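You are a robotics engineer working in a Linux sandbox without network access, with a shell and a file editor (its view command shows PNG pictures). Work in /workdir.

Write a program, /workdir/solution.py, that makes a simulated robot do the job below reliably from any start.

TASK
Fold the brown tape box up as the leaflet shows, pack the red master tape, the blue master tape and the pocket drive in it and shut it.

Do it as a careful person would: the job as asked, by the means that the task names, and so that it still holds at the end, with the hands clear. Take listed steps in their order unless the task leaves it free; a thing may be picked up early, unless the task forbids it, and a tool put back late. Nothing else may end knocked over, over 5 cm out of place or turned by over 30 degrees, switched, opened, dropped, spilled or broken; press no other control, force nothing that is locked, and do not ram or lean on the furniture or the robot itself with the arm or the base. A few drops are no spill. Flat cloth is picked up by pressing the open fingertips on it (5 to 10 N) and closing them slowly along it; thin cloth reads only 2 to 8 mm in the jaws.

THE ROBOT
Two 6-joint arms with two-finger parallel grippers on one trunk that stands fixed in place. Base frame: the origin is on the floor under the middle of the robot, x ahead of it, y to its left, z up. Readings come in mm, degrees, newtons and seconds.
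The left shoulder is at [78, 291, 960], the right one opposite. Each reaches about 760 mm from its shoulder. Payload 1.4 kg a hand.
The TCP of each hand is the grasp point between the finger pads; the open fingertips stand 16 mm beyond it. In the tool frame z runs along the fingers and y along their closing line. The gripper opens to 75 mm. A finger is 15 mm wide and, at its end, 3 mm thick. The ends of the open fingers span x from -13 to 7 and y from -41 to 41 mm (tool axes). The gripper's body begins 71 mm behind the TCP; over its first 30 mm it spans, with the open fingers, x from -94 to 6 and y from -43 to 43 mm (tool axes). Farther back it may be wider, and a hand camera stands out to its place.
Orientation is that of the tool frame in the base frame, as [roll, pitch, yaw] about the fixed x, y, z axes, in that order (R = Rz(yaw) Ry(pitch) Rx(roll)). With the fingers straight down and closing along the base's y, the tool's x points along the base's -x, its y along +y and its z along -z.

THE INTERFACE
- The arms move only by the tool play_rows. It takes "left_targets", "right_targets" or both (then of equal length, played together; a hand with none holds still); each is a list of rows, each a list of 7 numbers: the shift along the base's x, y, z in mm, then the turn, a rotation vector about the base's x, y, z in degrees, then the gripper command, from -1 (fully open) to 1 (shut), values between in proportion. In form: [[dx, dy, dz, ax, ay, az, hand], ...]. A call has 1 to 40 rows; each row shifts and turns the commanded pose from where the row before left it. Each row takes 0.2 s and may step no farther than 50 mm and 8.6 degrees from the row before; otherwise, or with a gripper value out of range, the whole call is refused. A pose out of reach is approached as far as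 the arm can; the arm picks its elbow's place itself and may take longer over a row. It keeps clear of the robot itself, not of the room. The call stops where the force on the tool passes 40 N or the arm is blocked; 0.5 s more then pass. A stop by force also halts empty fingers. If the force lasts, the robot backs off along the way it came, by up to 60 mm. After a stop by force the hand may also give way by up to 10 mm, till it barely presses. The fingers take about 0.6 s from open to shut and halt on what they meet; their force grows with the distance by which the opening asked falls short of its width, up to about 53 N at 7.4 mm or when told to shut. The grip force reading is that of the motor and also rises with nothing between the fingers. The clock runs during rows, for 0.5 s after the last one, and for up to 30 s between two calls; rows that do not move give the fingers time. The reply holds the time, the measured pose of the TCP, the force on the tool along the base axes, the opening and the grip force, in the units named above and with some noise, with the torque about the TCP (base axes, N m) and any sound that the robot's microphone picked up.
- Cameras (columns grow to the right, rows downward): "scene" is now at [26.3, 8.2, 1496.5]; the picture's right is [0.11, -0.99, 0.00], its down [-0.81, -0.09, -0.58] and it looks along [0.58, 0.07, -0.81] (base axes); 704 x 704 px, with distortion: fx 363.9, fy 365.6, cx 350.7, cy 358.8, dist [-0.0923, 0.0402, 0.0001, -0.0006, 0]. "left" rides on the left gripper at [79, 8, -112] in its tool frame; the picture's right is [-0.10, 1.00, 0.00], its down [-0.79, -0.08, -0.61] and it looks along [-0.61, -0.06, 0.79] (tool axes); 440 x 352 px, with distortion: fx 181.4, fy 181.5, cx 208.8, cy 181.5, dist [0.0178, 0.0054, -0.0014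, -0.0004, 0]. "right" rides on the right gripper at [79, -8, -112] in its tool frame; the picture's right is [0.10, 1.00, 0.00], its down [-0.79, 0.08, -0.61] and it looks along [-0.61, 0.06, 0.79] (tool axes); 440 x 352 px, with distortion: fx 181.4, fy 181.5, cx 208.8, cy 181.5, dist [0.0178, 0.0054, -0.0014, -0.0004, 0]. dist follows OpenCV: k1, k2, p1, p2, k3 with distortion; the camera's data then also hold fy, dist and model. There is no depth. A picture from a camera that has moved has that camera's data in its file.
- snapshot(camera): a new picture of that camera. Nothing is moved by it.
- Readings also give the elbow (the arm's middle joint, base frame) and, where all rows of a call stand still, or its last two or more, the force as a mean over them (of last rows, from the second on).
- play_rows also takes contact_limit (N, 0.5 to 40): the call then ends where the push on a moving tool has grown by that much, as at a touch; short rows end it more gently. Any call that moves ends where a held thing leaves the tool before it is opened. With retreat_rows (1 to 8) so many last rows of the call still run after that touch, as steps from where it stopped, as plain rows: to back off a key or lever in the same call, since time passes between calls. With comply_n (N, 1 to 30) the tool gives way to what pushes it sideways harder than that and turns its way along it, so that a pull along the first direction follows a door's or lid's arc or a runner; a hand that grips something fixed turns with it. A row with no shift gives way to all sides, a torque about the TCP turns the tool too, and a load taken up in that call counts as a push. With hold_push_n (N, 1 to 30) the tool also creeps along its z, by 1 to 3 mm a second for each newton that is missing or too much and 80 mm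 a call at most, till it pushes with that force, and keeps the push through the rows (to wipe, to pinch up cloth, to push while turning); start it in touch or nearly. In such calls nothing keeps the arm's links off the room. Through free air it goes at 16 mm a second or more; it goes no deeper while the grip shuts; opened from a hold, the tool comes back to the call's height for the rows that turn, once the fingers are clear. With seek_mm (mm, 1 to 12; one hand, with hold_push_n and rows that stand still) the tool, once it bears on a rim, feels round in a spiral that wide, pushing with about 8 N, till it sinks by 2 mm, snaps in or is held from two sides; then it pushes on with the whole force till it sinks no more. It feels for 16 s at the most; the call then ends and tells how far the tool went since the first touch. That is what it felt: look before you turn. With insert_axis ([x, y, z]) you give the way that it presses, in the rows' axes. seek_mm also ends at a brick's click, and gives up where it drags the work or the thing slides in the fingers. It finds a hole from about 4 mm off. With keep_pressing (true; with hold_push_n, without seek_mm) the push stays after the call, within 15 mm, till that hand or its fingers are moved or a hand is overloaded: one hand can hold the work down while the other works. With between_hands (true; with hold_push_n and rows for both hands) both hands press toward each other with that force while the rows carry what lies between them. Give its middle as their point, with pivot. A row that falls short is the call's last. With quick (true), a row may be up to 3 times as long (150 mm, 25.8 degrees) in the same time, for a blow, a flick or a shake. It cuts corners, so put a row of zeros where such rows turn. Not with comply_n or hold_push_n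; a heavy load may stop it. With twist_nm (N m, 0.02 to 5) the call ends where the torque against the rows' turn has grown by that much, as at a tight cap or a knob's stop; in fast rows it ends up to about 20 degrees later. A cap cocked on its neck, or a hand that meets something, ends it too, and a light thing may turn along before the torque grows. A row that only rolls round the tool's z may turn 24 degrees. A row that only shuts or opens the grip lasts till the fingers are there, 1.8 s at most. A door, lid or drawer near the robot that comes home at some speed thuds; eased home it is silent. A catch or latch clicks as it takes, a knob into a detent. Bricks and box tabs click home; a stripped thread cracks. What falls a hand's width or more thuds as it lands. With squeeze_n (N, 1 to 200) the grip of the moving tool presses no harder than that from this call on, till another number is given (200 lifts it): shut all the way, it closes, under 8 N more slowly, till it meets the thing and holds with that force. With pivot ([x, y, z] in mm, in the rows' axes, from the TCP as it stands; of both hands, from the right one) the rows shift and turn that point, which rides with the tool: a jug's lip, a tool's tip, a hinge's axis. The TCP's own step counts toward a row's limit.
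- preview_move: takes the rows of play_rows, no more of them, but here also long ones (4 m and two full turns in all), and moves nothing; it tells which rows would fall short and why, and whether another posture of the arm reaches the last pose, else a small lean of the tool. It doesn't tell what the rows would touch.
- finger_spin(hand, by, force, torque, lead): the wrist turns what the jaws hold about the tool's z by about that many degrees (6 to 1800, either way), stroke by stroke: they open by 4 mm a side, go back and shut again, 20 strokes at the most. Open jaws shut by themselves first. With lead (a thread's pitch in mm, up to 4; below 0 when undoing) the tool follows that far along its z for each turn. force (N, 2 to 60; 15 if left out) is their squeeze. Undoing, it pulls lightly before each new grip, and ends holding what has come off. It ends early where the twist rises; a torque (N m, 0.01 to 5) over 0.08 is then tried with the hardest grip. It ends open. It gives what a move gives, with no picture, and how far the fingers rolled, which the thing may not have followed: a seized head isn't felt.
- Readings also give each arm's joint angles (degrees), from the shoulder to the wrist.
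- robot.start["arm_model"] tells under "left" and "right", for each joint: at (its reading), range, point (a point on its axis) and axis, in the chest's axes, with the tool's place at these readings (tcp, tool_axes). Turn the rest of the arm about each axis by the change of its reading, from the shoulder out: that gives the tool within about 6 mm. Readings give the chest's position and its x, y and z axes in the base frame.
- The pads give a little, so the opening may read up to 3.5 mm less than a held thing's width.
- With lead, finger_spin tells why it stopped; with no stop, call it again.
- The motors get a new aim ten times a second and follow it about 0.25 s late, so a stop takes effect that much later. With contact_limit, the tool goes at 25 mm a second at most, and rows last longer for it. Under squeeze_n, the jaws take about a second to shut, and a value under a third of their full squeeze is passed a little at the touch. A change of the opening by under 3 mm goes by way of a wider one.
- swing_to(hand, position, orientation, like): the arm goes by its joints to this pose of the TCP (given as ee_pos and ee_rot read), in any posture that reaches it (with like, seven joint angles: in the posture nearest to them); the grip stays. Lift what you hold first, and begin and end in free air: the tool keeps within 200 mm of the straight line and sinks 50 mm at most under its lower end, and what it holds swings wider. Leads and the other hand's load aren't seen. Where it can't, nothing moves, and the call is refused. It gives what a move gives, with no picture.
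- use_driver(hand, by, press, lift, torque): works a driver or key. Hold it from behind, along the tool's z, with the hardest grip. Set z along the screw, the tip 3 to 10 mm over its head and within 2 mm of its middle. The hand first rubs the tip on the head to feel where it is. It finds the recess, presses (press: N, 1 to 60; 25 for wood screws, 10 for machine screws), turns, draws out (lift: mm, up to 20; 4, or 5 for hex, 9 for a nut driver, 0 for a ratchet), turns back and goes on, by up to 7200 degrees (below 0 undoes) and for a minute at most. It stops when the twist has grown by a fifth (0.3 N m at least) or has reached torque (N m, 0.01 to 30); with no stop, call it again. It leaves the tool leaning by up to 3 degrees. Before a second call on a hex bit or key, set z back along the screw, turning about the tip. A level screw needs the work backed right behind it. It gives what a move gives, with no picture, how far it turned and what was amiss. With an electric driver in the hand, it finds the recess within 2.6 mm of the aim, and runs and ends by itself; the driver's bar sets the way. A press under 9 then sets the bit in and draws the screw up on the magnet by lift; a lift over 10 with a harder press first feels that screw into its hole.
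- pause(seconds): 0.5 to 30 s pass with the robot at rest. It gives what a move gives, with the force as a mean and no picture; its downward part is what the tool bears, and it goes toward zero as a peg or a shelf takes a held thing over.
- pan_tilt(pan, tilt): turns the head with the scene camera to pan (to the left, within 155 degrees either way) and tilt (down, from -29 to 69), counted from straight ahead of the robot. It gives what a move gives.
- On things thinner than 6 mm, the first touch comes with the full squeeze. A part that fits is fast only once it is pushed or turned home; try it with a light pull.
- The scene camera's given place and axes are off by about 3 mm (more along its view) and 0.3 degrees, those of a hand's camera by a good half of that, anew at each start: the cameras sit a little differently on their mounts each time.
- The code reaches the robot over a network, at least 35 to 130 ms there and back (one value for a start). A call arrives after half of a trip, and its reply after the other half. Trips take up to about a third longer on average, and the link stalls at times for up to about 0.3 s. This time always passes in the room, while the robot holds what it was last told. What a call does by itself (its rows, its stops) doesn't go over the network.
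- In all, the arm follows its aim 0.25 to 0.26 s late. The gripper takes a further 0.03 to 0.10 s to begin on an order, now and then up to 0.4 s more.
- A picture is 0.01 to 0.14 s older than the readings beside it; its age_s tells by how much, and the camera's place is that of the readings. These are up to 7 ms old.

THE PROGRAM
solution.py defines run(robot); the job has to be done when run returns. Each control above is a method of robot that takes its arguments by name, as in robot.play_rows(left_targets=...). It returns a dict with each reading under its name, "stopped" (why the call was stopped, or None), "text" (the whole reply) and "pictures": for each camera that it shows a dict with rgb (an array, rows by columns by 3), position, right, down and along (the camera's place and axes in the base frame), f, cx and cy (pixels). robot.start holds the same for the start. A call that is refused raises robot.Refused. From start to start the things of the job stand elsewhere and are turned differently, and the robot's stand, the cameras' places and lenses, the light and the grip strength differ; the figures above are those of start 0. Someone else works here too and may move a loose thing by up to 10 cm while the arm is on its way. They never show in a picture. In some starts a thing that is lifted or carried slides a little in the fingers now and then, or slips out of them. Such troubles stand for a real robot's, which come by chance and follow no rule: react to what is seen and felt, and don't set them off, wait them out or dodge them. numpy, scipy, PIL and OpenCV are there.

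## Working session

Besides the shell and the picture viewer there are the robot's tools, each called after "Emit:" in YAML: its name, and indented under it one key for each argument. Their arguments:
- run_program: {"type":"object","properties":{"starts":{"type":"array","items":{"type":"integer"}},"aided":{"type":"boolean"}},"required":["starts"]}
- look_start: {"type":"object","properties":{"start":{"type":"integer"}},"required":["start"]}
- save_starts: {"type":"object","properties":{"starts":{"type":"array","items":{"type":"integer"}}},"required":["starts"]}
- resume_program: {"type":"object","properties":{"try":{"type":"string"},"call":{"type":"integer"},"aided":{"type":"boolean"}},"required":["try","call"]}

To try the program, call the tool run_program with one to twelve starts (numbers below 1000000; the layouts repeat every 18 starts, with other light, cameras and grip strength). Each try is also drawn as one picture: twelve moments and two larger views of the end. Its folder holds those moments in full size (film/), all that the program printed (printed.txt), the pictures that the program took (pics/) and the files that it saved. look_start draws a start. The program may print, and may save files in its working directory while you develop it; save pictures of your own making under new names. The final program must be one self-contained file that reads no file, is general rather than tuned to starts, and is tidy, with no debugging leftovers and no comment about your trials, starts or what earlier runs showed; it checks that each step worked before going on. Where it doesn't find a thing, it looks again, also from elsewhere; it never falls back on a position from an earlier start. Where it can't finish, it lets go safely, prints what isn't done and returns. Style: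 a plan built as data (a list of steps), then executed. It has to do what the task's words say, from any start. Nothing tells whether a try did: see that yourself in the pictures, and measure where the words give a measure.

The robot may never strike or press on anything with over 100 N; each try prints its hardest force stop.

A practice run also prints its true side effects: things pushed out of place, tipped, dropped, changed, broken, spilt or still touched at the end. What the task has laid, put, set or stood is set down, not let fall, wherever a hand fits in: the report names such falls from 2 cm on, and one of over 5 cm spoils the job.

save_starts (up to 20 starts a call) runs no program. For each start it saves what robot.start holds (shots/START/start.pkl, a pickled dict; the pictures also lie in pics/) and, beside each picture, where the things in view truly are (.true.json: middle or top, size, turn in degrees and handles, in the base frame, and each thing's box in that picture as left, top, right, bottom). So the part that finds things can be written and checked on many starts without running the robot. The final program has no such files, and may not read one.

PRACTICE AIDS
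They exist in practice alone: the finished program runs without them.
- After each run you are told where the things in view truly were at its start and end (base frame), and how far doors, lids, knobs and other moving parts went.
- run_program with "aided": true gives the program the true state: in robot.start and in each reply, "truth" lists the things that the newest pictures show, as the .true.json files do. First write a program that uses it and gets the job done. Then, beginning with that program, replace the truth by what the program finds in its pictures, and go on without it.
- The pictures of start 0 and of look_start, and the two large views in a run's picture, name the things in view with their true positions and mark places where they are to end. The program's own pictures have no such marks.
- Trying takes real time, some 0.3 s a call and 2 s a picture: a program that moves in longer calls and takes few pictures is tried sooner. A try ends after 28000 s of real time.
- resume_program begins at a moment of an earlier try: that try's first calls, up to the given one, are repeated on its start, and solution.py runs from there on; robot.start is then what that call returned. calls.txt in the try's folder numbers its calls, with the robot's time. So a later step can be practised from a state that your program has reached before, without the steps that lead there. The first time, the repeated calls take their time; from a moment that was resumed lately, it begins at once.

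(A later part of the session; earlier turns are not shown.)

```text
truly, at the start (base frame, mm): brown tape box middle [537.0, 145.0, 751.0], turned 27.0 degrees; master tape middle [456.0, -270.0, 758.0], turned -42.0 degrees; brown tape box inside top [537.0, 146.0, 753.0], turned 27.0 degrees; master tape middle [650.0, -115.0, 758.0], turned -119.0 degrees; pocket drive middle [450.0, -161.0, 758.0], turned 171.0 degrees; brown tape box left back ear middle [378.0, 199.0, 751.0], turned to 0.0 degrees (shut 90.0, open 0.0); brown tape box left side middle [433.0, 91.0, 751.0], turned to 0.0 degrees (shut 90.0, open 0.0); brown tape box left lid wing middle [331.0, 311.0, 751.0], turned to 0.0 degrees (shut 90.0, open 0.0); brown tape box left front ear middle [490.0, -18.0, 751.0], turned to -0.0 degrees (shut 90.0, open 0.0); brown tape box back wall middle [481.0, 253.0, 751.0], turned to -0.0 degrees (shut 90.0, open 0.0); brown tape box lid middle [427.0, 357.0, 751.0], turned to 0.0 degrees (shut 90.0, open 0.0); brown tape box front wall middle [594.0, 36.0, 751.0], turned to -0.0 degrees (shut 90.0, open 0.0); brown tape box wall top middle [607.0, 11.0, 751.0], turned to -0.0 degrees (shut 90.0, open 0.0); brown tape box inner wall middle [620.0, -15.0, 751.0], turned to -0.0 degrees (shut 90.0, open 0.0)
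truly, at the end (base frame, mm): brown tape box middle [397.0, -60.0, 751.0], turned 0.0 degrees; master tape middle [435.0, -93.0, 761.0], turned 90.0 degrees; brown tape box inside top [397.0, -58.0, 753.0], turned 0.0 degrees; master tape middle [357.0, -93.0, 761.0], turned -90.0 degrees; pocket drive middle [391.0, -8.0, 761.0], turned 179.0 degrees; brown tape box wall top middle [397.0, -153.0, 803.0], turned to 82.6 degrees (shut 90.0, open 0.0); brown tape box front wall middle [397.0, -157.0, 777.0], turned to 89.5 degrees (shut 90.0, open 0.0); brown tape box inner wall middle [397.0, -149.0, 778.0], turned to 96.5 degrees (shut 90.0, open 0.0); brown tape box lid flap middle [397.0, -145.0, 775.0], turned to 85.4 degrees (shut 90.0, open 0.0)
truly, parts that move: brown tape box left back ear turns from 90 (shut) to 0 (open) degrees: 0 at the start, -17.2 to 164.9 on the way, 92.6 at the end; brown tape box left side turns from 90 (shut) to 0 (open) degrees: 0 at the start, 0 to 144 on the way, 89.6 at the end; brown tape box left lid wing turns from 90 (shut) to 0 (open) degrees: 0 at the start, 0 to 159.8 on the way, 91.4 at the end; brown tape box left front ear turns from 90 (shut) to 0 (open) degrees: -0 at the start, -16.9 to 151.8 on the way, 89.6 at the end; brown tape box back wall turns from 90 (shut) to 0 (open) degrees: -0 at the start, -1.2 to 90.4 on the way, 87.7 at the end; brown tape box lid turns from 90 (shut) to 0 (open) degrees: 0 at the start, -1.2 to 94.4 on the way, 94.4 at the end; brown tape box front wall turns from 90 (shut) to 0 (open) degrees: -0 at the start, -4.2 to 91.2 on the way, 89.5 at the end; brown tape box wall top turns from 90 (shut) to 0 (open) degrees: -0 at the start, -0.2 to 98.4 on the way, 82.6 at the end
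The box is folded, packed and shut.

start 125: the program ran to its end; ended at 1353 s after 689 calls; force stops 1, the hardest at 40 N; side effects: none; picture: runs/059_start125/film.png
truly, at the start (base frame, mm): brown tape box middle [497.0, 71.0, 751.0], turned 4.0 degrees; master tape middle [485.0, -302.0, 758.0], turned -7.0 degrees; brown tape box inside top [496.0, 73.0, 753.0], turned 4.0 degrees; master tape middle [592.0, -222.0, 758.0], turned 120.0 degrees; pocket drive middle [731.0, -131.0, 758.0], turned 126.0 degrees; brown tape box left side middle [380.0, 63.0, 751.0], turned to 0.0 degrees (shut 90.0, open 0.0); brown tape box left back ear middle [372.0, 185.0, 751.0], turned to 0.0 degrees (shut 90.0, open 0.0); brown tape box left front ear middle [388.0, -59.0, 751.0], turned to -0.0 degrees (shut 90.0, open 0.0); brown tape box back wall middle [488.0, 193.0, 751.0], turned to -0.0 degrees (shut 90.0, open 0.0); brown tape box left lid wing middle [373.0, 306.0, 751.0], turned to 0.0 degrees (shut 90.0, open 0.0); brown tape box inner wall middle [509.0, -108.0, 751.0], turned to 0.0 degrees (shut 90.0, open 0.0); brown tape box wall top middle [507.0, -79.0, 751.0], turned to -0.0 degrees (shut 90.0, open 0.0); brown tape box front wall middle [505.0, -51.0, 751.0], turned to -0.0 degrees (shut 90.0, open 0.0); brown tape box lid middle [480.0, 310.0, 751.0], turned to 0.0 degrees (shut 90.0, open 0.0); brown tape box right side middle [613.0, 79.0, 751.0], turned to 0.0 degrees (shut 90.0, open 0.0); brown tape box right back ear middle [605.0, 201.0, 751.0], turned to 0.0 degrees (shut 90.0, open 0.0)
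truly, at the end (base frame, mm): brown tape box middle [424.0, -64.0, 751.0], turned 0.0 degrees; master tape middle [463.0, -96.0, 761.0], turned 90.0 degrees; brown tape box inside top [424.0, -63.0, 753.0], turned 0.0 degrees; master tape middle [384.0, -99.0, 761.0], turned 88.0 degrees; pocket drive middle [422.0, -15.0, 761.0], turned 179.0 degrees; brown tape box wall top middle [424.0, -158.0, 803.0], turned to 83.4 degrees (shut 90.0, open 0.0); brown tape box front wall middle [424.0, -161.0, 777.0], turned to 89.5 degrees (shut 90.0, open 0.0); brown tape box inner wall middle [424.0, -154.0, 778.0], turned to 95.8 degrees (shut 90.0, open 0.0); brown tape box lid flap middle [424.0, -150.0, 775.0], turned to 85.5 degrees (shut 90.0, open 0.0)
truly, parts that move: brown tape box left side turns from 90 (shut) to 0 (open) degrees: 0 at the start, 0 to 140.9 on the way, 89.9 at the end; brown tape box left back ear turns from 90 (shut) to 0 (open) degrees: 0 at the start, -10.1 to 164.6 on the way, 92.8 at the end; brown tape box left front ear turns from 90 (shut) to 0 (open) degrees: -0 at the start, -9.9 to 152 on the way, 89.6 at the end; brown tape box back wall turns from 90 (shut) to 0 (open) degrees: -0 at the start, -1.9 to 90.5 on the way, 87.7 at the end; brown tape box left lid wing turns from 90 (shut) to 0 (open) degrees: 0 at the start, 0 to 150.7 on the way, 88 at the end; brown tape box inner wall turns from 90 (shut) to 0 (open) degrees: 0 at the start, 0 to 100.4 on the way, 95.8 at the end; brown tape box wall top turns from 90 (shut) to 0 (open) degrees: -0 at the start, -0.2 to 98.3 on the way, 83.4 at the end; brown tape box front wall turns from 90 (shut) to 0 (open) degrees: -0 at the start, -6 to 91.3 on the way, 89.5 at the end
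The box is folded, packed and shut.

start 108: the program ran to its end; ended at 1392 s after 733 calls; force stops 1, the hardest at 40 N; side effects: none; picture: runs/059_start108/film.png
truly, at the start (base frame, mm): brown tape box middle [473.0, 196.0, 751.0], turned -17.0 degrees; master tape middle [379.0, -229.0, 758.0], turned -100.0 degrees; brown tape box inside top [474.0, 197.0, 753.0], turned -17.0 degrees; master tape middle [735.0, -82.0, 758.0], turned -60.0 degrees; pocket drive middle [519.0, -97.0, 758.0], turned 22.0 degrees; brown tape box left side middle [361.0, 230.0, 751.0], turned to 0.0 degrees (shut 90.0, open 0.0); brown tape box left front ear middle [325.0, 113.0, 751.0], turned to -0.0 degrees (shut 90.0, open 0.0); brown tape box front wall middle [437.0, 79.0, 751.0], turned to -0.0 degrees (shut 90.0, open 0.0); brown tape box left back ear middle [398.0, 347.0, 751.0], turned to 0.0 degrees (shut 90.0, open 0.0); brown tape box wall top middle [428.0, 51.0, 751.0], turned to 0.0 degrees (shut 90.0, open 0.0); brown tape box inner wall middle [420.0, 24.0, 751.0], turned to 0.0 degrees (shut 90.0, open 0.0); brown tape box back wall middle [509.0, 312.0, 751.0], turned to -0.0 degrees (shut 90.0, open 0.0); brown tape box right side middle [585.0, 161.0, 751.0], turned to 0.0 degrees (shut 90.0, open 0.0); brown tape box right front ear middle [548.0, 44.0, 751.0], turned to -0.0 degrees (shut 90.0, open 0.0); brown tape box left lid wing middle [443.0, 459.0, 751.0], turned to 0.0 degrees (shut 90.0, open 0.0); brown tape box right back ear middle [621.0, 277.0, 751.0], turned to 0.0 degrees (shut 90.0, open 0.0)
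truly, at the end (base frame, mm): brown tape box middle [400.0, -65.0, 751.0], turned 0.0 degrees; master tape middle [434.0, -96.0, 761.0], turned -90.0 degrees; brown tape box inside top [400.0, -63.0, 753.0], turned 0.0 degrees; master tape middle [360.0, -98.0, 761.0], turned 90.0 degrees; pocket drive middle [393.0, -16.0, 761.0], turned -1.0 degrees; brown tape box wall top middle [400.0, -158.0, 803.0], turned to 81.4 degrees (shut 90.0, open 0.0); brown tape box front wall middle [400.0, -162.0, 777.0], turned to 89.5 degrees (shut 90.0, open 0.0); brown tape box inner wall middle [400.0, -155.0, 778.0], turned to 97.7 degrees (shut 90.0, open 0.0); brown tape box lid flap middle [400.0, -150.0, 775.0], turned to 85.5 degrees (shut 90.0, open 0.0)
truly, parts that move: brown tape box left side turns from 90 (shut) to 0 (open) degrees: 0 at the start, 0 to 140 on the way, 90 at the end; brown tape box left front ear turns from 90 (shut) to 0 (open) degrees: -0 at the start, -11.2 to 151.5 on the way, 89.6 at the end; brown tape box front wall turns from 90 (shut) to 0 (open) degrees: -0 at the start, -1.7 to 91.1 on the way, 89.5 at the end; brown tape box left back ear turns from 90 (shut) to 0 (open) degrees: 0 at the start, -11.1 to 164.8 on the way, 92.4 at the end; brown tape box wall top turns from 90 (shut) to 0 (open) degrees: 0 at the start, -0.2 to 97.2 on the way, 81.4 at the end; brown tape box inner wall turns from 90 (shut) to 0 (open) degrees: 0 at the start, 0 to 110.1 on the way, 97.7 at the end; brown tape box back wall turns from 90 (shut) to 0 (open) degrees: -0 at the start, -1.8 to 90.5 on the way, 87.8 at the end; brown tape box right side turns from 90 (shut) to 0 (open) degrees: 0 at the start, 0 to 138 on the way, 89.6 at the end
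trouble: the inner wall did not lock
trouble: a move was stopped: stopped in row 2 (right hand): the force on the tool passed its limit at 40 N (the readings are from after the stop); the commanded pose is now the measured one
The box is folded, packed and shut.

start 109: the program ran to its end; ended at 144 s after 105 calls; force stops 0; side effects: none; picture: runs/059_start109/film.png
truly, at the start (base frame, mm): brown tape box middle [331.0, 238.0, 751.0], turned -1.0 degrees; master tape middle [309.0, -217.0, 758.0], turned -99.0 degrees; brown tape box inside top [331.0, 239.0, 753.0], turned -1.0 degrees; master tape middle [509.0, -84.0, 758.0], turned -125.0 degrees; pocket drive middle [659.0, -80.0, 758.0], turned -162.0 degrees; brown tape box front wall middle [328.0, 115.0, 751.0], turned to -0.0 degrees (shut 90.0, open 0.0); brown tape box wall top middle [328.0, 87.0, 751.0], turned to -0.0 degrees (shut 90.0, open 0.0); brown tape box inner wall middle [327.0, 58.0, 751.0], turned to 0.0 degrees (shut 90.0, open 0.0); brown tape box left front ear middle [211.0, 118.0, 751.0], turned to -0.0 degrees (shut 90.0, open 0.0); brown tape box right front ear middle [445.0, 112.0, 751.0], turned to -0.0 degrees (shut 90.0, open 0.0); brown tape box left side middle [214.0, 241.0, 751.0], turned to 0.0 degrees (shut 90.0, open 0.0); brown tape box right side middle [448.0, 235.0, 751.0], turned to 0.0 degrees (shut 90.0, open 0.0); brown tape box back wall middle [334.0, 360.0, 751.0], turned to -0.0 degrees (shut 90.0, open 0.0); brown tape box left back ear middle [217.0, 362.0, 751.0], turned to 0.0 degrees (shut 90.0, open 0.0); brown tape box right back ear middle [451.0, 357.0, 751.0], turned to 0.0 degrees (shut 90.0, open 0.0);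 brown tape box lid middle [337.0, 477.0, 751.0], turned to 0.0 degrees (shut 90.0, open 0.0)
truly, at the end (base frame, mm): brown tape box middle [331.0, 238.0, 751.0], turned -1.0 degrees; master tape middle [309.0, -217.0, 758.0], turned -99.0 degrees; brown tape box inside top [331.0, 239.0, 753.0], turned -1.0 degrees; master tape middle [509.0, -84.0, 758.0], turned -125.0 degrees; pocket drive middle [659.0, -80.0, 758.0], turned -162.0 degrees; brown tape box front wall middle [328.0, 115.0, 751.0], turned to -0.0 degrees (shut 90.0, open 0.0); brown tape box left side middle [214.0, 241.0, 751.0], turned to 0.0 degrees (shut 90.0, open 0.0); brown tape box right side middle [448.0, 235.0, 751.0], turned to 0.0 degrees (shut 90.0, open 0.0); brown tape box inner wall middle [327.0, 58.0, 751.0], turned to 0.0 degrees (shut 90.0, open 0.0); brown tape box back wall middle [334.0, 360.0, 751.0], turned to -0.0 degrees (shut 90.0, open 0.0); brown tape box wall top middle [328.0, 87.0, 751.0], turned to -0.0 degrees (shut 90.0, open 0.0); brown tape box left front ear middle [211.0, 118.0, 751.0], turned to -0.0 degrees (shut 90.0, open 0.0); brown tape box right front ear middle [445.0, 112.0, 751.0], turned to -0.0 degrees (shut 90.0, open 0.0); brown tape box left back ear middle [217.0, 362.0, 751.0], turned to 0.0 degrees (shut 90.0, open 0.0); brown tape box right back ear middle [451.0, 357.0, 751.0], turned to 0.0 degrees (shut 90.0, open 0.0); brown tape box lid middle [337.0, 477.0, 751.0], turned to 0.0 degrees (shut 90.0, open 0.0)
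truly, parts that move: brown tape box front wall turns from 90 (shut) to 0 (open) degrees: -0 at the start, -0 to -0 on the way, -0 at the end; brown tape box wall top turns from 90 (shut) to 0 (open) degrees: -0 at the start, -0 to -0 on the way, -0 at the end; brown tape box inner wall turns from 90 (shut) to 0 (open) degrees: 0 at the start, 0 to 0 on the way, 0 at the end; brown tape box left front ear turns from 90 (shut) to 0 (open) degrees: -0 at the start, -0 to -0 on the way, -0 at the end; brown tape box right front ear turns from 90 (shut) to 0 (open) degrees: -0 at the start, -0 to -0 on the way, -0 at the end; brown tape box left side turns from 90 (shut) to 0 (open) degrees: 0 at the start, 0 to 0 on the way, 0 at the end; brown tape box right side turns from 90 (shut) to 0 (open) degrees: 0 at the start, 0 to 0 on the way, 0 at the end; brown tape box back wall turns from 90 (shut) to 0 (open) degrees: -0 at the start, -0 to -0 on the way, -0 at the end
trouble: the box is not to be seen by the right camera
trouble: the box is not to be seen by the right camera
trouble: the box is not to be seen by the right camera
trouble: the box is not to be seen by the right camera
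trouble: the box is not to be seen by the right camera
trouble: the box is not to be seen by the right camera
Not done: find the box; put the things aside; fold up the far side; fold up the near side; fold in the ears; roll and lock the front wall; fold up the far wing; fold up the near wing; fold up the flap; pack the red tape; pack the blue tape; pack the pocket drive; shut the lid (the box is not to be seen by the right camera).

start 114: the program ran to its end; ended at 853 s after 418 calls; force stops 1, the hardest at 40 N; side effects: none; picture: runs/059_start114/film.png
truly, at the start (base frame, mm): brown tape box middle [478.0, 157.0, 751.0], turned 3.0 degrees; master tape middle [557.0, -254.0, 758.0], turned -25.0 degrees; brown tape box inside top [478.0, 159.0, 753.0], turned 3.0 degrees; master tape middle [648.0, -42.0, 758.0], turned 125.0 degrees; pocket drive middle [460.0, -130.0, 758.0], turned -90.0 degrees; brown tape box left side middle [361.0, 150.0, 751.0], turned to 0.0 degrees (shut 90.0, open 0.0); brown tape box left front ear middle [368.0, 28.0, 751.0], turned to -0.0 degrees (shut 90.0, open 0.0); brown tape box left back ear middle [354.0, 272.0, 751.0], turned to 0.0 degrees (shut 90.0, open 0.0); brown tape box front wall middle [485.0, 35.0, 751.0], turned to -0.0 degrees (shut 90.0, open 0.0); brown tape box back wall middle [471.0, 279.0, 751.0], turned to -0.0 degrees (shut 90.0, open 0.0); brown tape box wall top middle [487.0, 7.0, 751.0], turned to -0.0 degrees (shut 90.0, open 0.0); brown tape box inner wall middle [489.0, -22.0, 751.0], turned to 0.0 degrees (shut 90.0, open 0.0); brown tape box left lid wing middle [356.0, 393.0, 751.0], turned to 0.0 degrees (shut 90.0, open 0.0); brown tape box right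 side middle [595.0, 164.0, 751.0], turned to 0.0 degrees (shut 90.0, open 0.0); brown tape box lid middle [464.0, 396.0, 751.0], turned to 0.0 degrees (shut 90.0, open 0.0); brown tape box right front ear middle [602.0, 42.0, 751.0], turned to -0.0 degrees (shut 90.0, open 0.0)
truly, at the end (base frame, mm): brown tape box middle [399.0, 152.0, 752.0], turned 4.0 degrees; master tape middle [516.0, -323.0, 758.0], turned -26.0 degrees; brown tape box inside top [399.0, 154.0, 753.0], turned 4.0 degrees; master tape middle [565.0, -213.0, 758.0], turned 123.0 degrees; pocket drive middle [440.0, -233.0, 758.0], turned 0.0 degrees; brown tape box left side middle [303.0, 145.0, 777.0], turned to 79.3 degrees (shut 90.0, open 0.0); brown tape box left back ear middle [324.0, 238.0, 782.0], turned to 92.9 degrees (shut 90.0, open 0.0); brown tape box inner wall middle [412.0, -27.0, 753.0], turned to 1.0 degrees (shut 90.0, open 0.0); brown tape box left front ear middle [338.0, 52.0, 782.0], turned to 85.6 degrees (shut 90.0, open 0.0); brown tape box wall top middle [410.0, 1.0, 752.0], turned to 1.1 degrees (shut 90.0, open 0.0); brown tape box back wall middle [390.0, 274.0, 752.0], turned to -0.0 degrees (shut 90.0, open 0.0); brown tape box right back ear middle [458.0, 252.0, 780.0], turned to 85.4 degrees (shut 90.0, open 0.0); brown tape box front wall middle [408.0, 30.0, 752.0], turned to 0.2 degrees (shut 90.0, open 0.0); brown tape box right side middle [493.0, 159.0, 777.0], turned to 83.1 degrees (shut 90.0, open 0.0); brown tape box right front ear middle [472.0, 59.0, 780.0], turned to 80.2 degrees (shut 90.0, open 0.0); brown tape box left lid wing middle [274.0, 386.0, 751.0], turned to -0.0 degrees (shut 90.0, open 0.0)
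truly, parts that move: brown tape box left side turns from 90 (shut) to 0 (open) degrees: 0 at the start, 0 to 139.2 on the way, 79.3 at the end; brown tape box left front ear turns from 90 (shut) to 0 (open) degrees: -0 at the start, -9.4 to 152.5 on the way, 85.6 at the end; brown tape box left back ear turns from 90 (shut) to 0 (open) degrees: 0 at the start, -9.4 to 164.6 on the way, 92.9 at the end; brown tape box front wall turns from 90 (shut) to 0 (open) degrees: -0 at the start, -3.6 to 2.8 on the way, 0.2 at the end; brown tape box back wall turns from 90 (shut) to 0 (open) degrees: -0 at the start, -2.1 to 1.6 on the way, -0 at the end; brown tape box wall top turns from 90 (shut) to 0 (open) degrees: -0 at the start, -0.2 to 1.3 on the way, 1.1 at the end; brown tape box inner wall turns from 90 (shut) to 0 (open) degrees: 0 at the start, 0 to 1.9 on the way, 1 at the end; brown tape box left lid wing turns from 90 (shut) to 0 (open) degrees: 0 at the start, 0 to 0 on the way, -0 at the end
trouble: the box is not to be seen by the left camera
trouble: the box is not to be seen by the left camera
trouble: the box is not to be seen by the left camera
trouble: the box is not to be seen by the left camera
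trouble: the box is not to be seen by the left camera
trouble: the box is not to be seen by the left camera
Not done: roll and lock the front wall; fold up the far wing; fold up the near wing; fold up the flap; pack the red tape; pack the blue tape; pack the pocket drive; shut the lid (the box is not to be seen by the left camera).

start 116: the program ran to its end; ended at 1241 s after 630 calls; force stops 0; side effects: none; picture: runs/059_start116/film.png
truly, at the start (base frame, mm): brown tape box middle [341.0, 257.0, 751.0], turned 13.0 degrees; master tape middle [255.0, -68.0, 758.0], turned -76.0 degrees; brown tape box inside top [340.0, 258.0, 753.0], turned 13.0 degrees; master tape middle [389.0, -7.0, 758.0], turned 40.0 degrees; pocket drive middle [542.0, -41.0, 758.0], turned 97.0 degrees; brown tape box left side middle [226.0, 231.0, 751.0], turned to 0.0 degrees (shut 90.0, open 0.0); brown tape box front wall middle [367.0, 137.0, 751.0], turned to -0.0 degrees (shut 90.0, open 0.0); brown tape box left front ear middle [253.0, 112.0, 751.0], turned to -0.0 degrees (shut 90.0, open 0.0); brown tape box back wall middle [314.0, 376.0, 751.0], turned to -0.0 degrees (shut 90.0, open 0.0); brown tape box inner wall middle [380.0, 82.0, 751.0], turned to -0.0 degrees (shut 90.0, open 0.0); brown tape box wall top middle [374.0, 109.0, 751.0], turned to -0.0 degrees (shut 90.0, open 0.0); brown tape box right side middle [455.0, 282.0, 751.0], turned to 0.0 degrees (shut 90.0, open 0.0); brown tape box left back ear middle [200.0, 350.0, 751.0], turned to 0.0 degrees (shut 90.0, open 0.0); brown tape box right front ear middle [482.0, 163.0, 751.0], turned to -0.0 degrees (shut 90.0, open 0.0); brown tape box right back ear middle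 [428.0, 401.0, 751.0], turned to 0.0 degrees (shut 90.0, open 0.0); brown tape box lid middle [288.0, 490.0, 751.0], turned to 0.0 degrees (shut 90.0, open 0.0)
truly, at the end (base frame, mm): brown tape box middle [399.0, -63.0, 751.0], turned 0.0 degrees; master tape middle [435.0, -94.0, 761.0], turned 90.0 degrees; brown tape box inside top [399.0, -61.0, 753.0], turned 0.0 degrees; master tape middle [358.0, -94.0, 761.0], turned 90.0 degrees; pocket drive middle [392.0, -17.0, 761.0], turned -179.0 degrees; brown tape box wall top middle [398.0, -156.0, 803.0], turned to 81.5 degrees (shut 90.0, open 0.0); brown tape box front wall middle [398.0, -159.0, 777.0], turned to 89.5 degrees (shut 90.0, open 0.0); brown tape box inner wall middle [398.0, -152.0, 778.0], turned to 97.7 degrees (shut 90.0, open 0.0); brown tape box lid flap middle [398.0, -148.0, 775.0], turned to 85.6 degrees (shut 90.0, open 0.0); brown tape box right front ear middle [461.0, -156.0, 777.0], turned to 89.6 degrees (shut 90.0, open 0.0)
truly, parts that move: brown tape box left side turns from 90 (shut) to 0 (open) degrees: 0 at the start, 0 to 141.1 on the way, 90.2 at the end; brown tape box front wall turns from 90 (shut) to 0 (open) degrees: -0 at the start, -3.9 to 91.2 on the way, 89.5 at the end; brown tape box left front ear turns from 90 (shut) to 0 (open) degrees: -0 at the start, -12 to 151.7 on the way, 89.6 at the end; brown tape box back wall turns from 90 (shut) to 0 (open) degrees: -0 at the start, -1.6 to 90.5 on the way, 87.6 at the end; brown tape box inner wall turns from 90 (shut) to 0 (open) degrees: -0 at the start, -0.1 to 110.6 on the way, 97.7 at the end; brown tape box wall top turns from 90 (shut) to 0 (open) degrees: -0 at the start, -0.2 to 98.3 on the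 way, 81.5 at the end; brown tape box right side turns from 90 (shut) to 0 (open) degrees: 0 at the start, 0 to 141.8 on the way, 89.6 at the end; brown tape box left back ear turns from 90 (shut) to 0 (open) degrees: 0 at the start, -12 to 164.8 on the way, 92.9 at the end
trouble: a move was stopped: stopped in row 8 (right hand): the held thing left the tool; the commanded pose is now the measured one
The box is folded, packed and shut.
```

```bash
cd /workdir; show(){ awk "/===== $2/{f=1} /===== $3/{f=0} f" runs/059_start$1/log.txt | sed 's/  */ /g' | cut -c1-${4:-190}; }; show 106 "roll" "fold up the far wing"; echo; cat runs/059_start109/log.txt | head -8 | cut -c1-150; echo; show 114 "fold in the ears" "fold up the far wing" | head -40
```

```text
#237 ===== roll and lock the front wall t=484 
#245 moved box(396,129,1)6/0 
#252 lifted l want [-64 -96 58] is [-62 -97 56] F [-2 3 -1] w2 box(395,124,21)7/9 nFE=89 
#253 under r want [ -10 -188 12] is [ -10 -190 9] F [-1 -1 -1] w0 box(388,129,21)9/10 nFE=87 
#259 square l want [-35 45 1] is [-39 50 1] F [-2 1 26] w55 box(388,133,0)9/0 nS=92 FW=7 WT=3 IW=3 
#261 f[0. 0.] r want [ -10 -100 79] is [-10 -91 89] F [-3 -3 3] w62 nFE=90 FW=90 WT=9 IW=7 fFE=90 
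#262 f[ 0. -3.] r want [ -10 -100 79] is [-10 -93 82] F [-1 -2 4] w62 
#263 f[ 0. -4.] r want [ -10 -100 79] is [ -9 -95 79] F [ 1 -3 2] w62 
#264 hinge error 5
#264 d95 r27 m170 o0 r want [ -10 -104 79] is [ -9 -97 79] F [-2 -5 3] w62 
#265 d108 r27 m170 o-0 r want [-10 -91 78] is [-10 -91 79] F [ 0 -7 2] w62 nFE=101 WT=17 IW=11 fFE=98 
#266 d119 r25 m170 o-0 r want [-10 -85 77] is [-10 -87 76] F [-1 -6 4] w62 nFE=105 WT=28 fFE=100 
#267 d134 r24 m170 o0 r want [-10 -81 74] is [ -9 -82 73] F [-1 -7 4] w61 WT=44 
#268 d147 r23 m170 o1 r want [-10 -76 70] is [ -9 -78 68] F [-3 -6 4] w59 WT=57 
#269 d159 r24 m170 o1 r want [-10 -73 65] is [ -9 -75 65] F [-1 -5 5] w58 WT=67 
#270 d163 r24 m170 o1 r want [-10 -71 61] is [ -8 -74 63] F [-1 -3 6] w56 nFE=102 WT=69 IW=13 
#271 d164 r24 m170 o2 r want [-10 -68 59] is [ -9 -73 63] F [-1 -5 7] w56 
#272 d167 r24 m205 o2 r want [-10 -68 58] is [ -9 -73 62] F [-2 -6 9] w55 WT=71 IW=15 
#273 d179 r26 m240 o3 r want [-10 -66 57] is [ -9 -70 57] F [-2 -4 8] w54 nFE=99 WT=80 fS=88 
#274 d204 r46 m240 o5 r want [-10 -61 51] is [-10 -52 37] F [-1 -1 4] w53 nFE=94 WT=98 IW=18 fS=91 fFE=94 
#275 (the held thing left the tool;)
#276 (the held thing left the tool;)
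#277 (the held thing left the tool;)
#278 (the held thing left the tool;)
#282 TROUBLE a move was stopped: stopped in row 2 (right hand): the held thing left the tool; the commanded pose is now the measured one box(388,149,0)10/0 nS=84 nFE=87 FW=52 WT=56 IW=12 fS=
#296 moved box(397,131,1)6/0 
#301 square l want [-35 45 1] is [-40 48 2] F [-2 0 26] w53 box(397,130,0)6/0 nS=92 nFE=89 
#307 f[0. 0.] r want [-10 -73 64] is [-12 -70 60] F [-4 -1 4] w62 FW=80 WT=81 IW=18 fS=87 fFE=97 
#308 hinge error 12
#308 d178 r17 m170 o0 r want [-10 -82 64] is [-13 -77 57] F [1 1 3] w62 WT=85 fS=89 
#309 d196 r38 m170 o6 r want [-10 -68 53] is [-11 -56 46] F [-4 -3 5] w53 FW=85 IW=26 fS=92 fFE=99 
#310 f[0. 0.] r want [-10 -99 38] is [ -12 -119 20] F [-5 -6 4] w49 box(397,131,0)6/0 FW=67 WT=25 IW=78 fS=86 fFE=86 
#311 f[0. 2.] r want [-10 -99 38] is [ -11 -119 21] F [-3 -6 3] w49 WT=20 IW=84 
#312 f[0. 5.] r want [-10 -99 38] is [ -11 -119 21] F [ 1 -4 0] w49 
#313 f[0. 7.] r want [-10 -99 24] is [ -10 -110 22] F [-2 -5 2] w48 FW=72 WT=14 IW=85 
#314 f[0. 7.] r want [-10 -99 14] is [ -19 -111 14] F [ 4 -2 0] w48 FW=76 WT=11 
#315 f[0. 7.] r want [-10 -99 10] is [ -8 -101 22] F [ 2 -4 1] w48 FW=74 WT=13 
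#316 f[0. 6.] r want [-10 -99 10] is [ -3 -99 26] F [ 4 -1 1] w48 
#317 f[0. 3.] r want [-10 -99 10] is [ -8 -102 21] F [-3 -6 4] w48 
#318 shut r want [-10 -99 10] is [ -8 -97 21] F [ 0 -1 4] w48 
#320 (the force on the tool passed)
#323 TROUBLE a move was stopped: stopped in row 10 (left hand): the force on the tool passed its limit at 42 N (the readings are from after the stop); the commande box(404,149,39)11/11 nS=84
#328 look s FAILED overview 0.13 0.26 s1 n437 d[101.9 244.6 12.2] 
#328 look s FAILED overview 0.35 0.25 s12 n429 d[101.9 244.6 12.2] 
#328 look s FAILED overview 0.36 0.25 s12 n429 d[101.9 244.6 12.2] 
#331 look s FAILED overview 0.30 0.28 s3 n433 d[101.9 244.6 12.2] 
#334 look s FAILED overview 0.32 0.25 s14 n419 d[101.9 244.6 12.2] 
#334 TROUBLE the box is not to be seen by the scene camera box(299,-107,-723)-6/14 
#339 look s FAILED overview 0.32 0.25 s11 n419 d[100.9 244.6 12.2] 
#339 look s FAILED overview 0.32 0.25 s11 n419 d[100.9 244.6 12.2] 
#339 look s FAILED overview 0.32 0.25 s11 n420 d[100.9 244.6 12.2] 
#342 look s FAILED overview 0.35 0.25 s12 n429 d[100.9 244.6 12.2] 
#345 look s FAILED overview 0.33 0.30 s8 n392 d[100.9 244.6 12.2] 
#345 TROUBLE the box is not to be seen by the scene camera box(300,-107,-723)-6/14 
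#350 look s FAILED overview 0.31 0.31 s6 n399 d[100.9 244.6 11.2] 
#350 look s FAILED overview 0.31 0.31 s5 n399 d[100.9 244.6 11.2] 
#350 look s FAILED overview 0.25 0.40 s10 n399 d[100.9 244.6 11.2] 
#353 look s FAILED overview 0.33 0.25 s14 n419 d[100.9 244.6 11.2] 
#356 look s FAILED overview 0.36 0.25 s12 n430 d[100.9 244.6 11.2] 
#356 TROUBLE the box is not to be seen by the scene camera box(300,-107,-723)-5/14 
#361 look s FAILED overview 0.28 0.30 s5 n412 d[100.9 244.6 11.2] 
#361 look s FAILED overview 0.25 0.40 s10 n428 d[100.9 244.6 11.2] 
#361 look s FAILED overview 0.25 0.40 s8 n428 d[100.9 244.6 11.2] 
#364 look s FAILED overview 0.30 0.36 s11 n399 d[100.9 244.6 11.2] 
#367 look s FAILED overview 0.32 0.24 s11 n423 d[100.9 244.6 11.2] 
#367 TROUBLE the box is not to be seen by the scene camera 
#369 END box(301,-107,-723)-5/14 
#369 wall 624 sim 802.9

#0 ===== find the box t=0 box(331,238,0)-1/0 
#3 desk 207.5
#13 look r FAILED   0.96 0.75 s1 n101 d[ 4.6 -1.3  0.6] 
#13 look r FAILED   0.96 0.75 s1 n101 d[ 4.6 -1.3  0.6] 
#13 TROUBLE the box is not to be seen by the right camera 
#21 desk 207.5
#31 look r FAILED   0.97 0.75 s0 n100 d[ 5.6 -2.   0.2] 
#31 look r FAILED   0.97 0.75 s0 n100 d[ 5.6 -2.   0.2] 

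#222 ===== fold in the ears t=430 box(449,126,0)22/0 nS=79 nFE=0 nBE=0
#222 ears {'fBE': -2, 'nBE': -1, 'fFE': -2, 'nFE': -2} 
#230 moved box(414,124,0)1/0 
#239 ear -6 -6 2.1 box(414,124,1)1/0 fS=90 fBE=-6
#241 ear -6 -6 3.3 box(397,119,2)7/1 fS=84 fBE=150
#245 look l 0.83 0.70 s20 n118 d[-1. 10.5 0.3] 
#250 ear -4 -4 2.1 box(399,120,1)6/0 nS=90 nBE=-4 fBE=86
#252 ear -4 -4 2.1 box(399,120,2)6/1 nBE=165 FW=-4 IW=2
#258 ear -6 15 2.3 box(399,120,1)6/0 nS=79 nBE=94 FW=-1 fS=90 fFE=15
#260 ear -6 15 2.4 box(411,122,2)3/0 FW=-3 fFE=143
#266 ear -5 -5 2.0 box(410,122,1)3/0 nS=89 nFE=-5 FW=-1 IW=0 fS=83 fFE=82
#268 ear -5 -5 2.0 box(409,122,5)3/2 nFE=152 FW=2 BW=-2
#273 ears {'fBE': 88, 'nBE': 93, 'fFE': 84, 'nFE': 86} box(409,123,1)3/0 nS=79 BW=-0
#273 ===== roll and lock the front wall t=560 
#280 lifted l want [-64 -96 58] is [-64 -97 55] F [-1 -1 -1] w2 box(407,118,21)3/9 nFE=89 
#281 under r want [ -10 -188 12] is [ -11 -190 7] F [ 1 -1 0] w0 box(397,125,22)7/10 nFE=86 
#285 look l FAILED 0.43 0.67 s4 n204 d[ 7.4 -3.3 -3.6] 
#285 look l FAILED 0.42 0.66 s2 n205 d[ 7.4 -3.3 -3.6] 
#285 TROUBLE the box is not to be seen by the left camera box(398,130,4)7/2 BW=2
#299 moved box(410,126,1)0/0 BW=-0
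#306 lifted l want [-64 -95 58] is [-65 -96 56] F [-3 2 0] w2 box(407,122,21)0/9 nFE=89 FW=0 
#307 under r want [ -10 -188 12] is [ -7 -190 10] F [ 2 -1 -1] w0 box(397,131,21)4/10 nFE=85 
#311 look l FAILED 0.42 0.65 s5 n208 d[ 7.3 -4. -5.1] 
#311 look l FAILED 0.43 0.64 s3 n209 d[ 7.3 -4. -5.1] 
#311 TROUBLE the box is not to be seen by the left camera box(399,134,5)5/2 FW=3 BW=2
#325 moved box(408,125,1)0/0 BW=-0
#332 lifted l want [-64 -96 58] is [-62 -94 55] F [-2 2 0] w2 box(406,121,19)0/8 nFE=90 FW=0 
#333 under r want [ -10 -188 12] is [ -8 -190 9] F [-1 0 1] w0 box(397,129,20)4/9 nFE=86 
#337 look l FAILED 0.43 0.65 s4 n204 d[ 7.8 -4.7 -3.5] 
#337 look l FAILED 0.44 0.65 s2 n204 d[ 7.8 -4.7 -3.5] 
#337 TROUBLE the box is not to be seen by the left camera box(397,133,4)4/2 FW=3 BW=2
#351 moved box(410,126,1)0/0 BW=-0
#358 lifted l want [-64 -96 58] is [-62 -94 57] F [-1 1 0] w2 box(406,122,21)0/9 nFE=90 FW=0 
#359 under r want [ -10 -188 12] is [ -9 -192 10] F [ 0 -1 1] w0 box(398,129,21)3/9 nFE=86 
#363 look l FAILED 0.41 0.68 s4 n208 d[ 7.4 -2.2 -3.9] 
#363 look l FAILED 0.39 0.67 s2 n206 d[ 7.4 -2.2 -3.9] 
#363 TROUBLE the box is not to be seen by the left camera box(399,132,5)4/2 FW=3 BW=2
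#377 moved box(411,126,1)0/0 BW=-0
#384 lifted l want [-64 -96 58] is [-63 -94 56] F [ 2 -1 0] w2 box(409,123,20)0/8 nFE=89 FW=0 
#385 under r want [ -10 -188 12] is [ -8 -190 10] F [-2 -1 1] w0 box(399,132,20)4/9 nFE=85 
```

```bash
cd /workdir; ls; wc -l src/*; cat dev/mk.sh; cat dev/ed.py
```

```text
__pycache__
dev
pics
runs
shots
solution.py
src
start0
tab.py
   195 src/p1_core.py
   264 src/p2_rig.py
    92 src/p3_box.py
   451 src/p4_eyes.py
   187 src/p5_job.py
   432 src/p6_fold.py
   216 src/p7_items.py
   113 src/p8_lid.py
    51 src/p9_plan.py
    72 src/zz_dev.py
  2073 total
#!/bin/bash
# mk.sh 'python overrides'
cd /workdir/src; cat p[0-9]*.py zz_dev.py > ../solution.py; echo "$1" >> ../solution.py; python3 -m py_compile ../solution.py
def sub(f,a,b,n=1):
    s=open(f).read(); assert a in s,(f,a); open(f,'w').write(s.replace(a,b,n))
def between(f,a,b,new):
    s=open(f).read(); i=s.index(a); j=s.index(b,i) if b else len(s); open(f,'w').write(s[:i]+new+s[j:])
S='/workdir/src/';C=S+'p1_core.py';R=S+'p2_rig.py';B=S+'p3_box.py';Ey=S+'p4_eyes.py';J=S+'p5_job.py';F=S+'p6_fold.py';I=S+'p7_items.py';L=S+'p8_lid.py';P=S+'p9_plan.py';D=S+'zz_dev.py'
```

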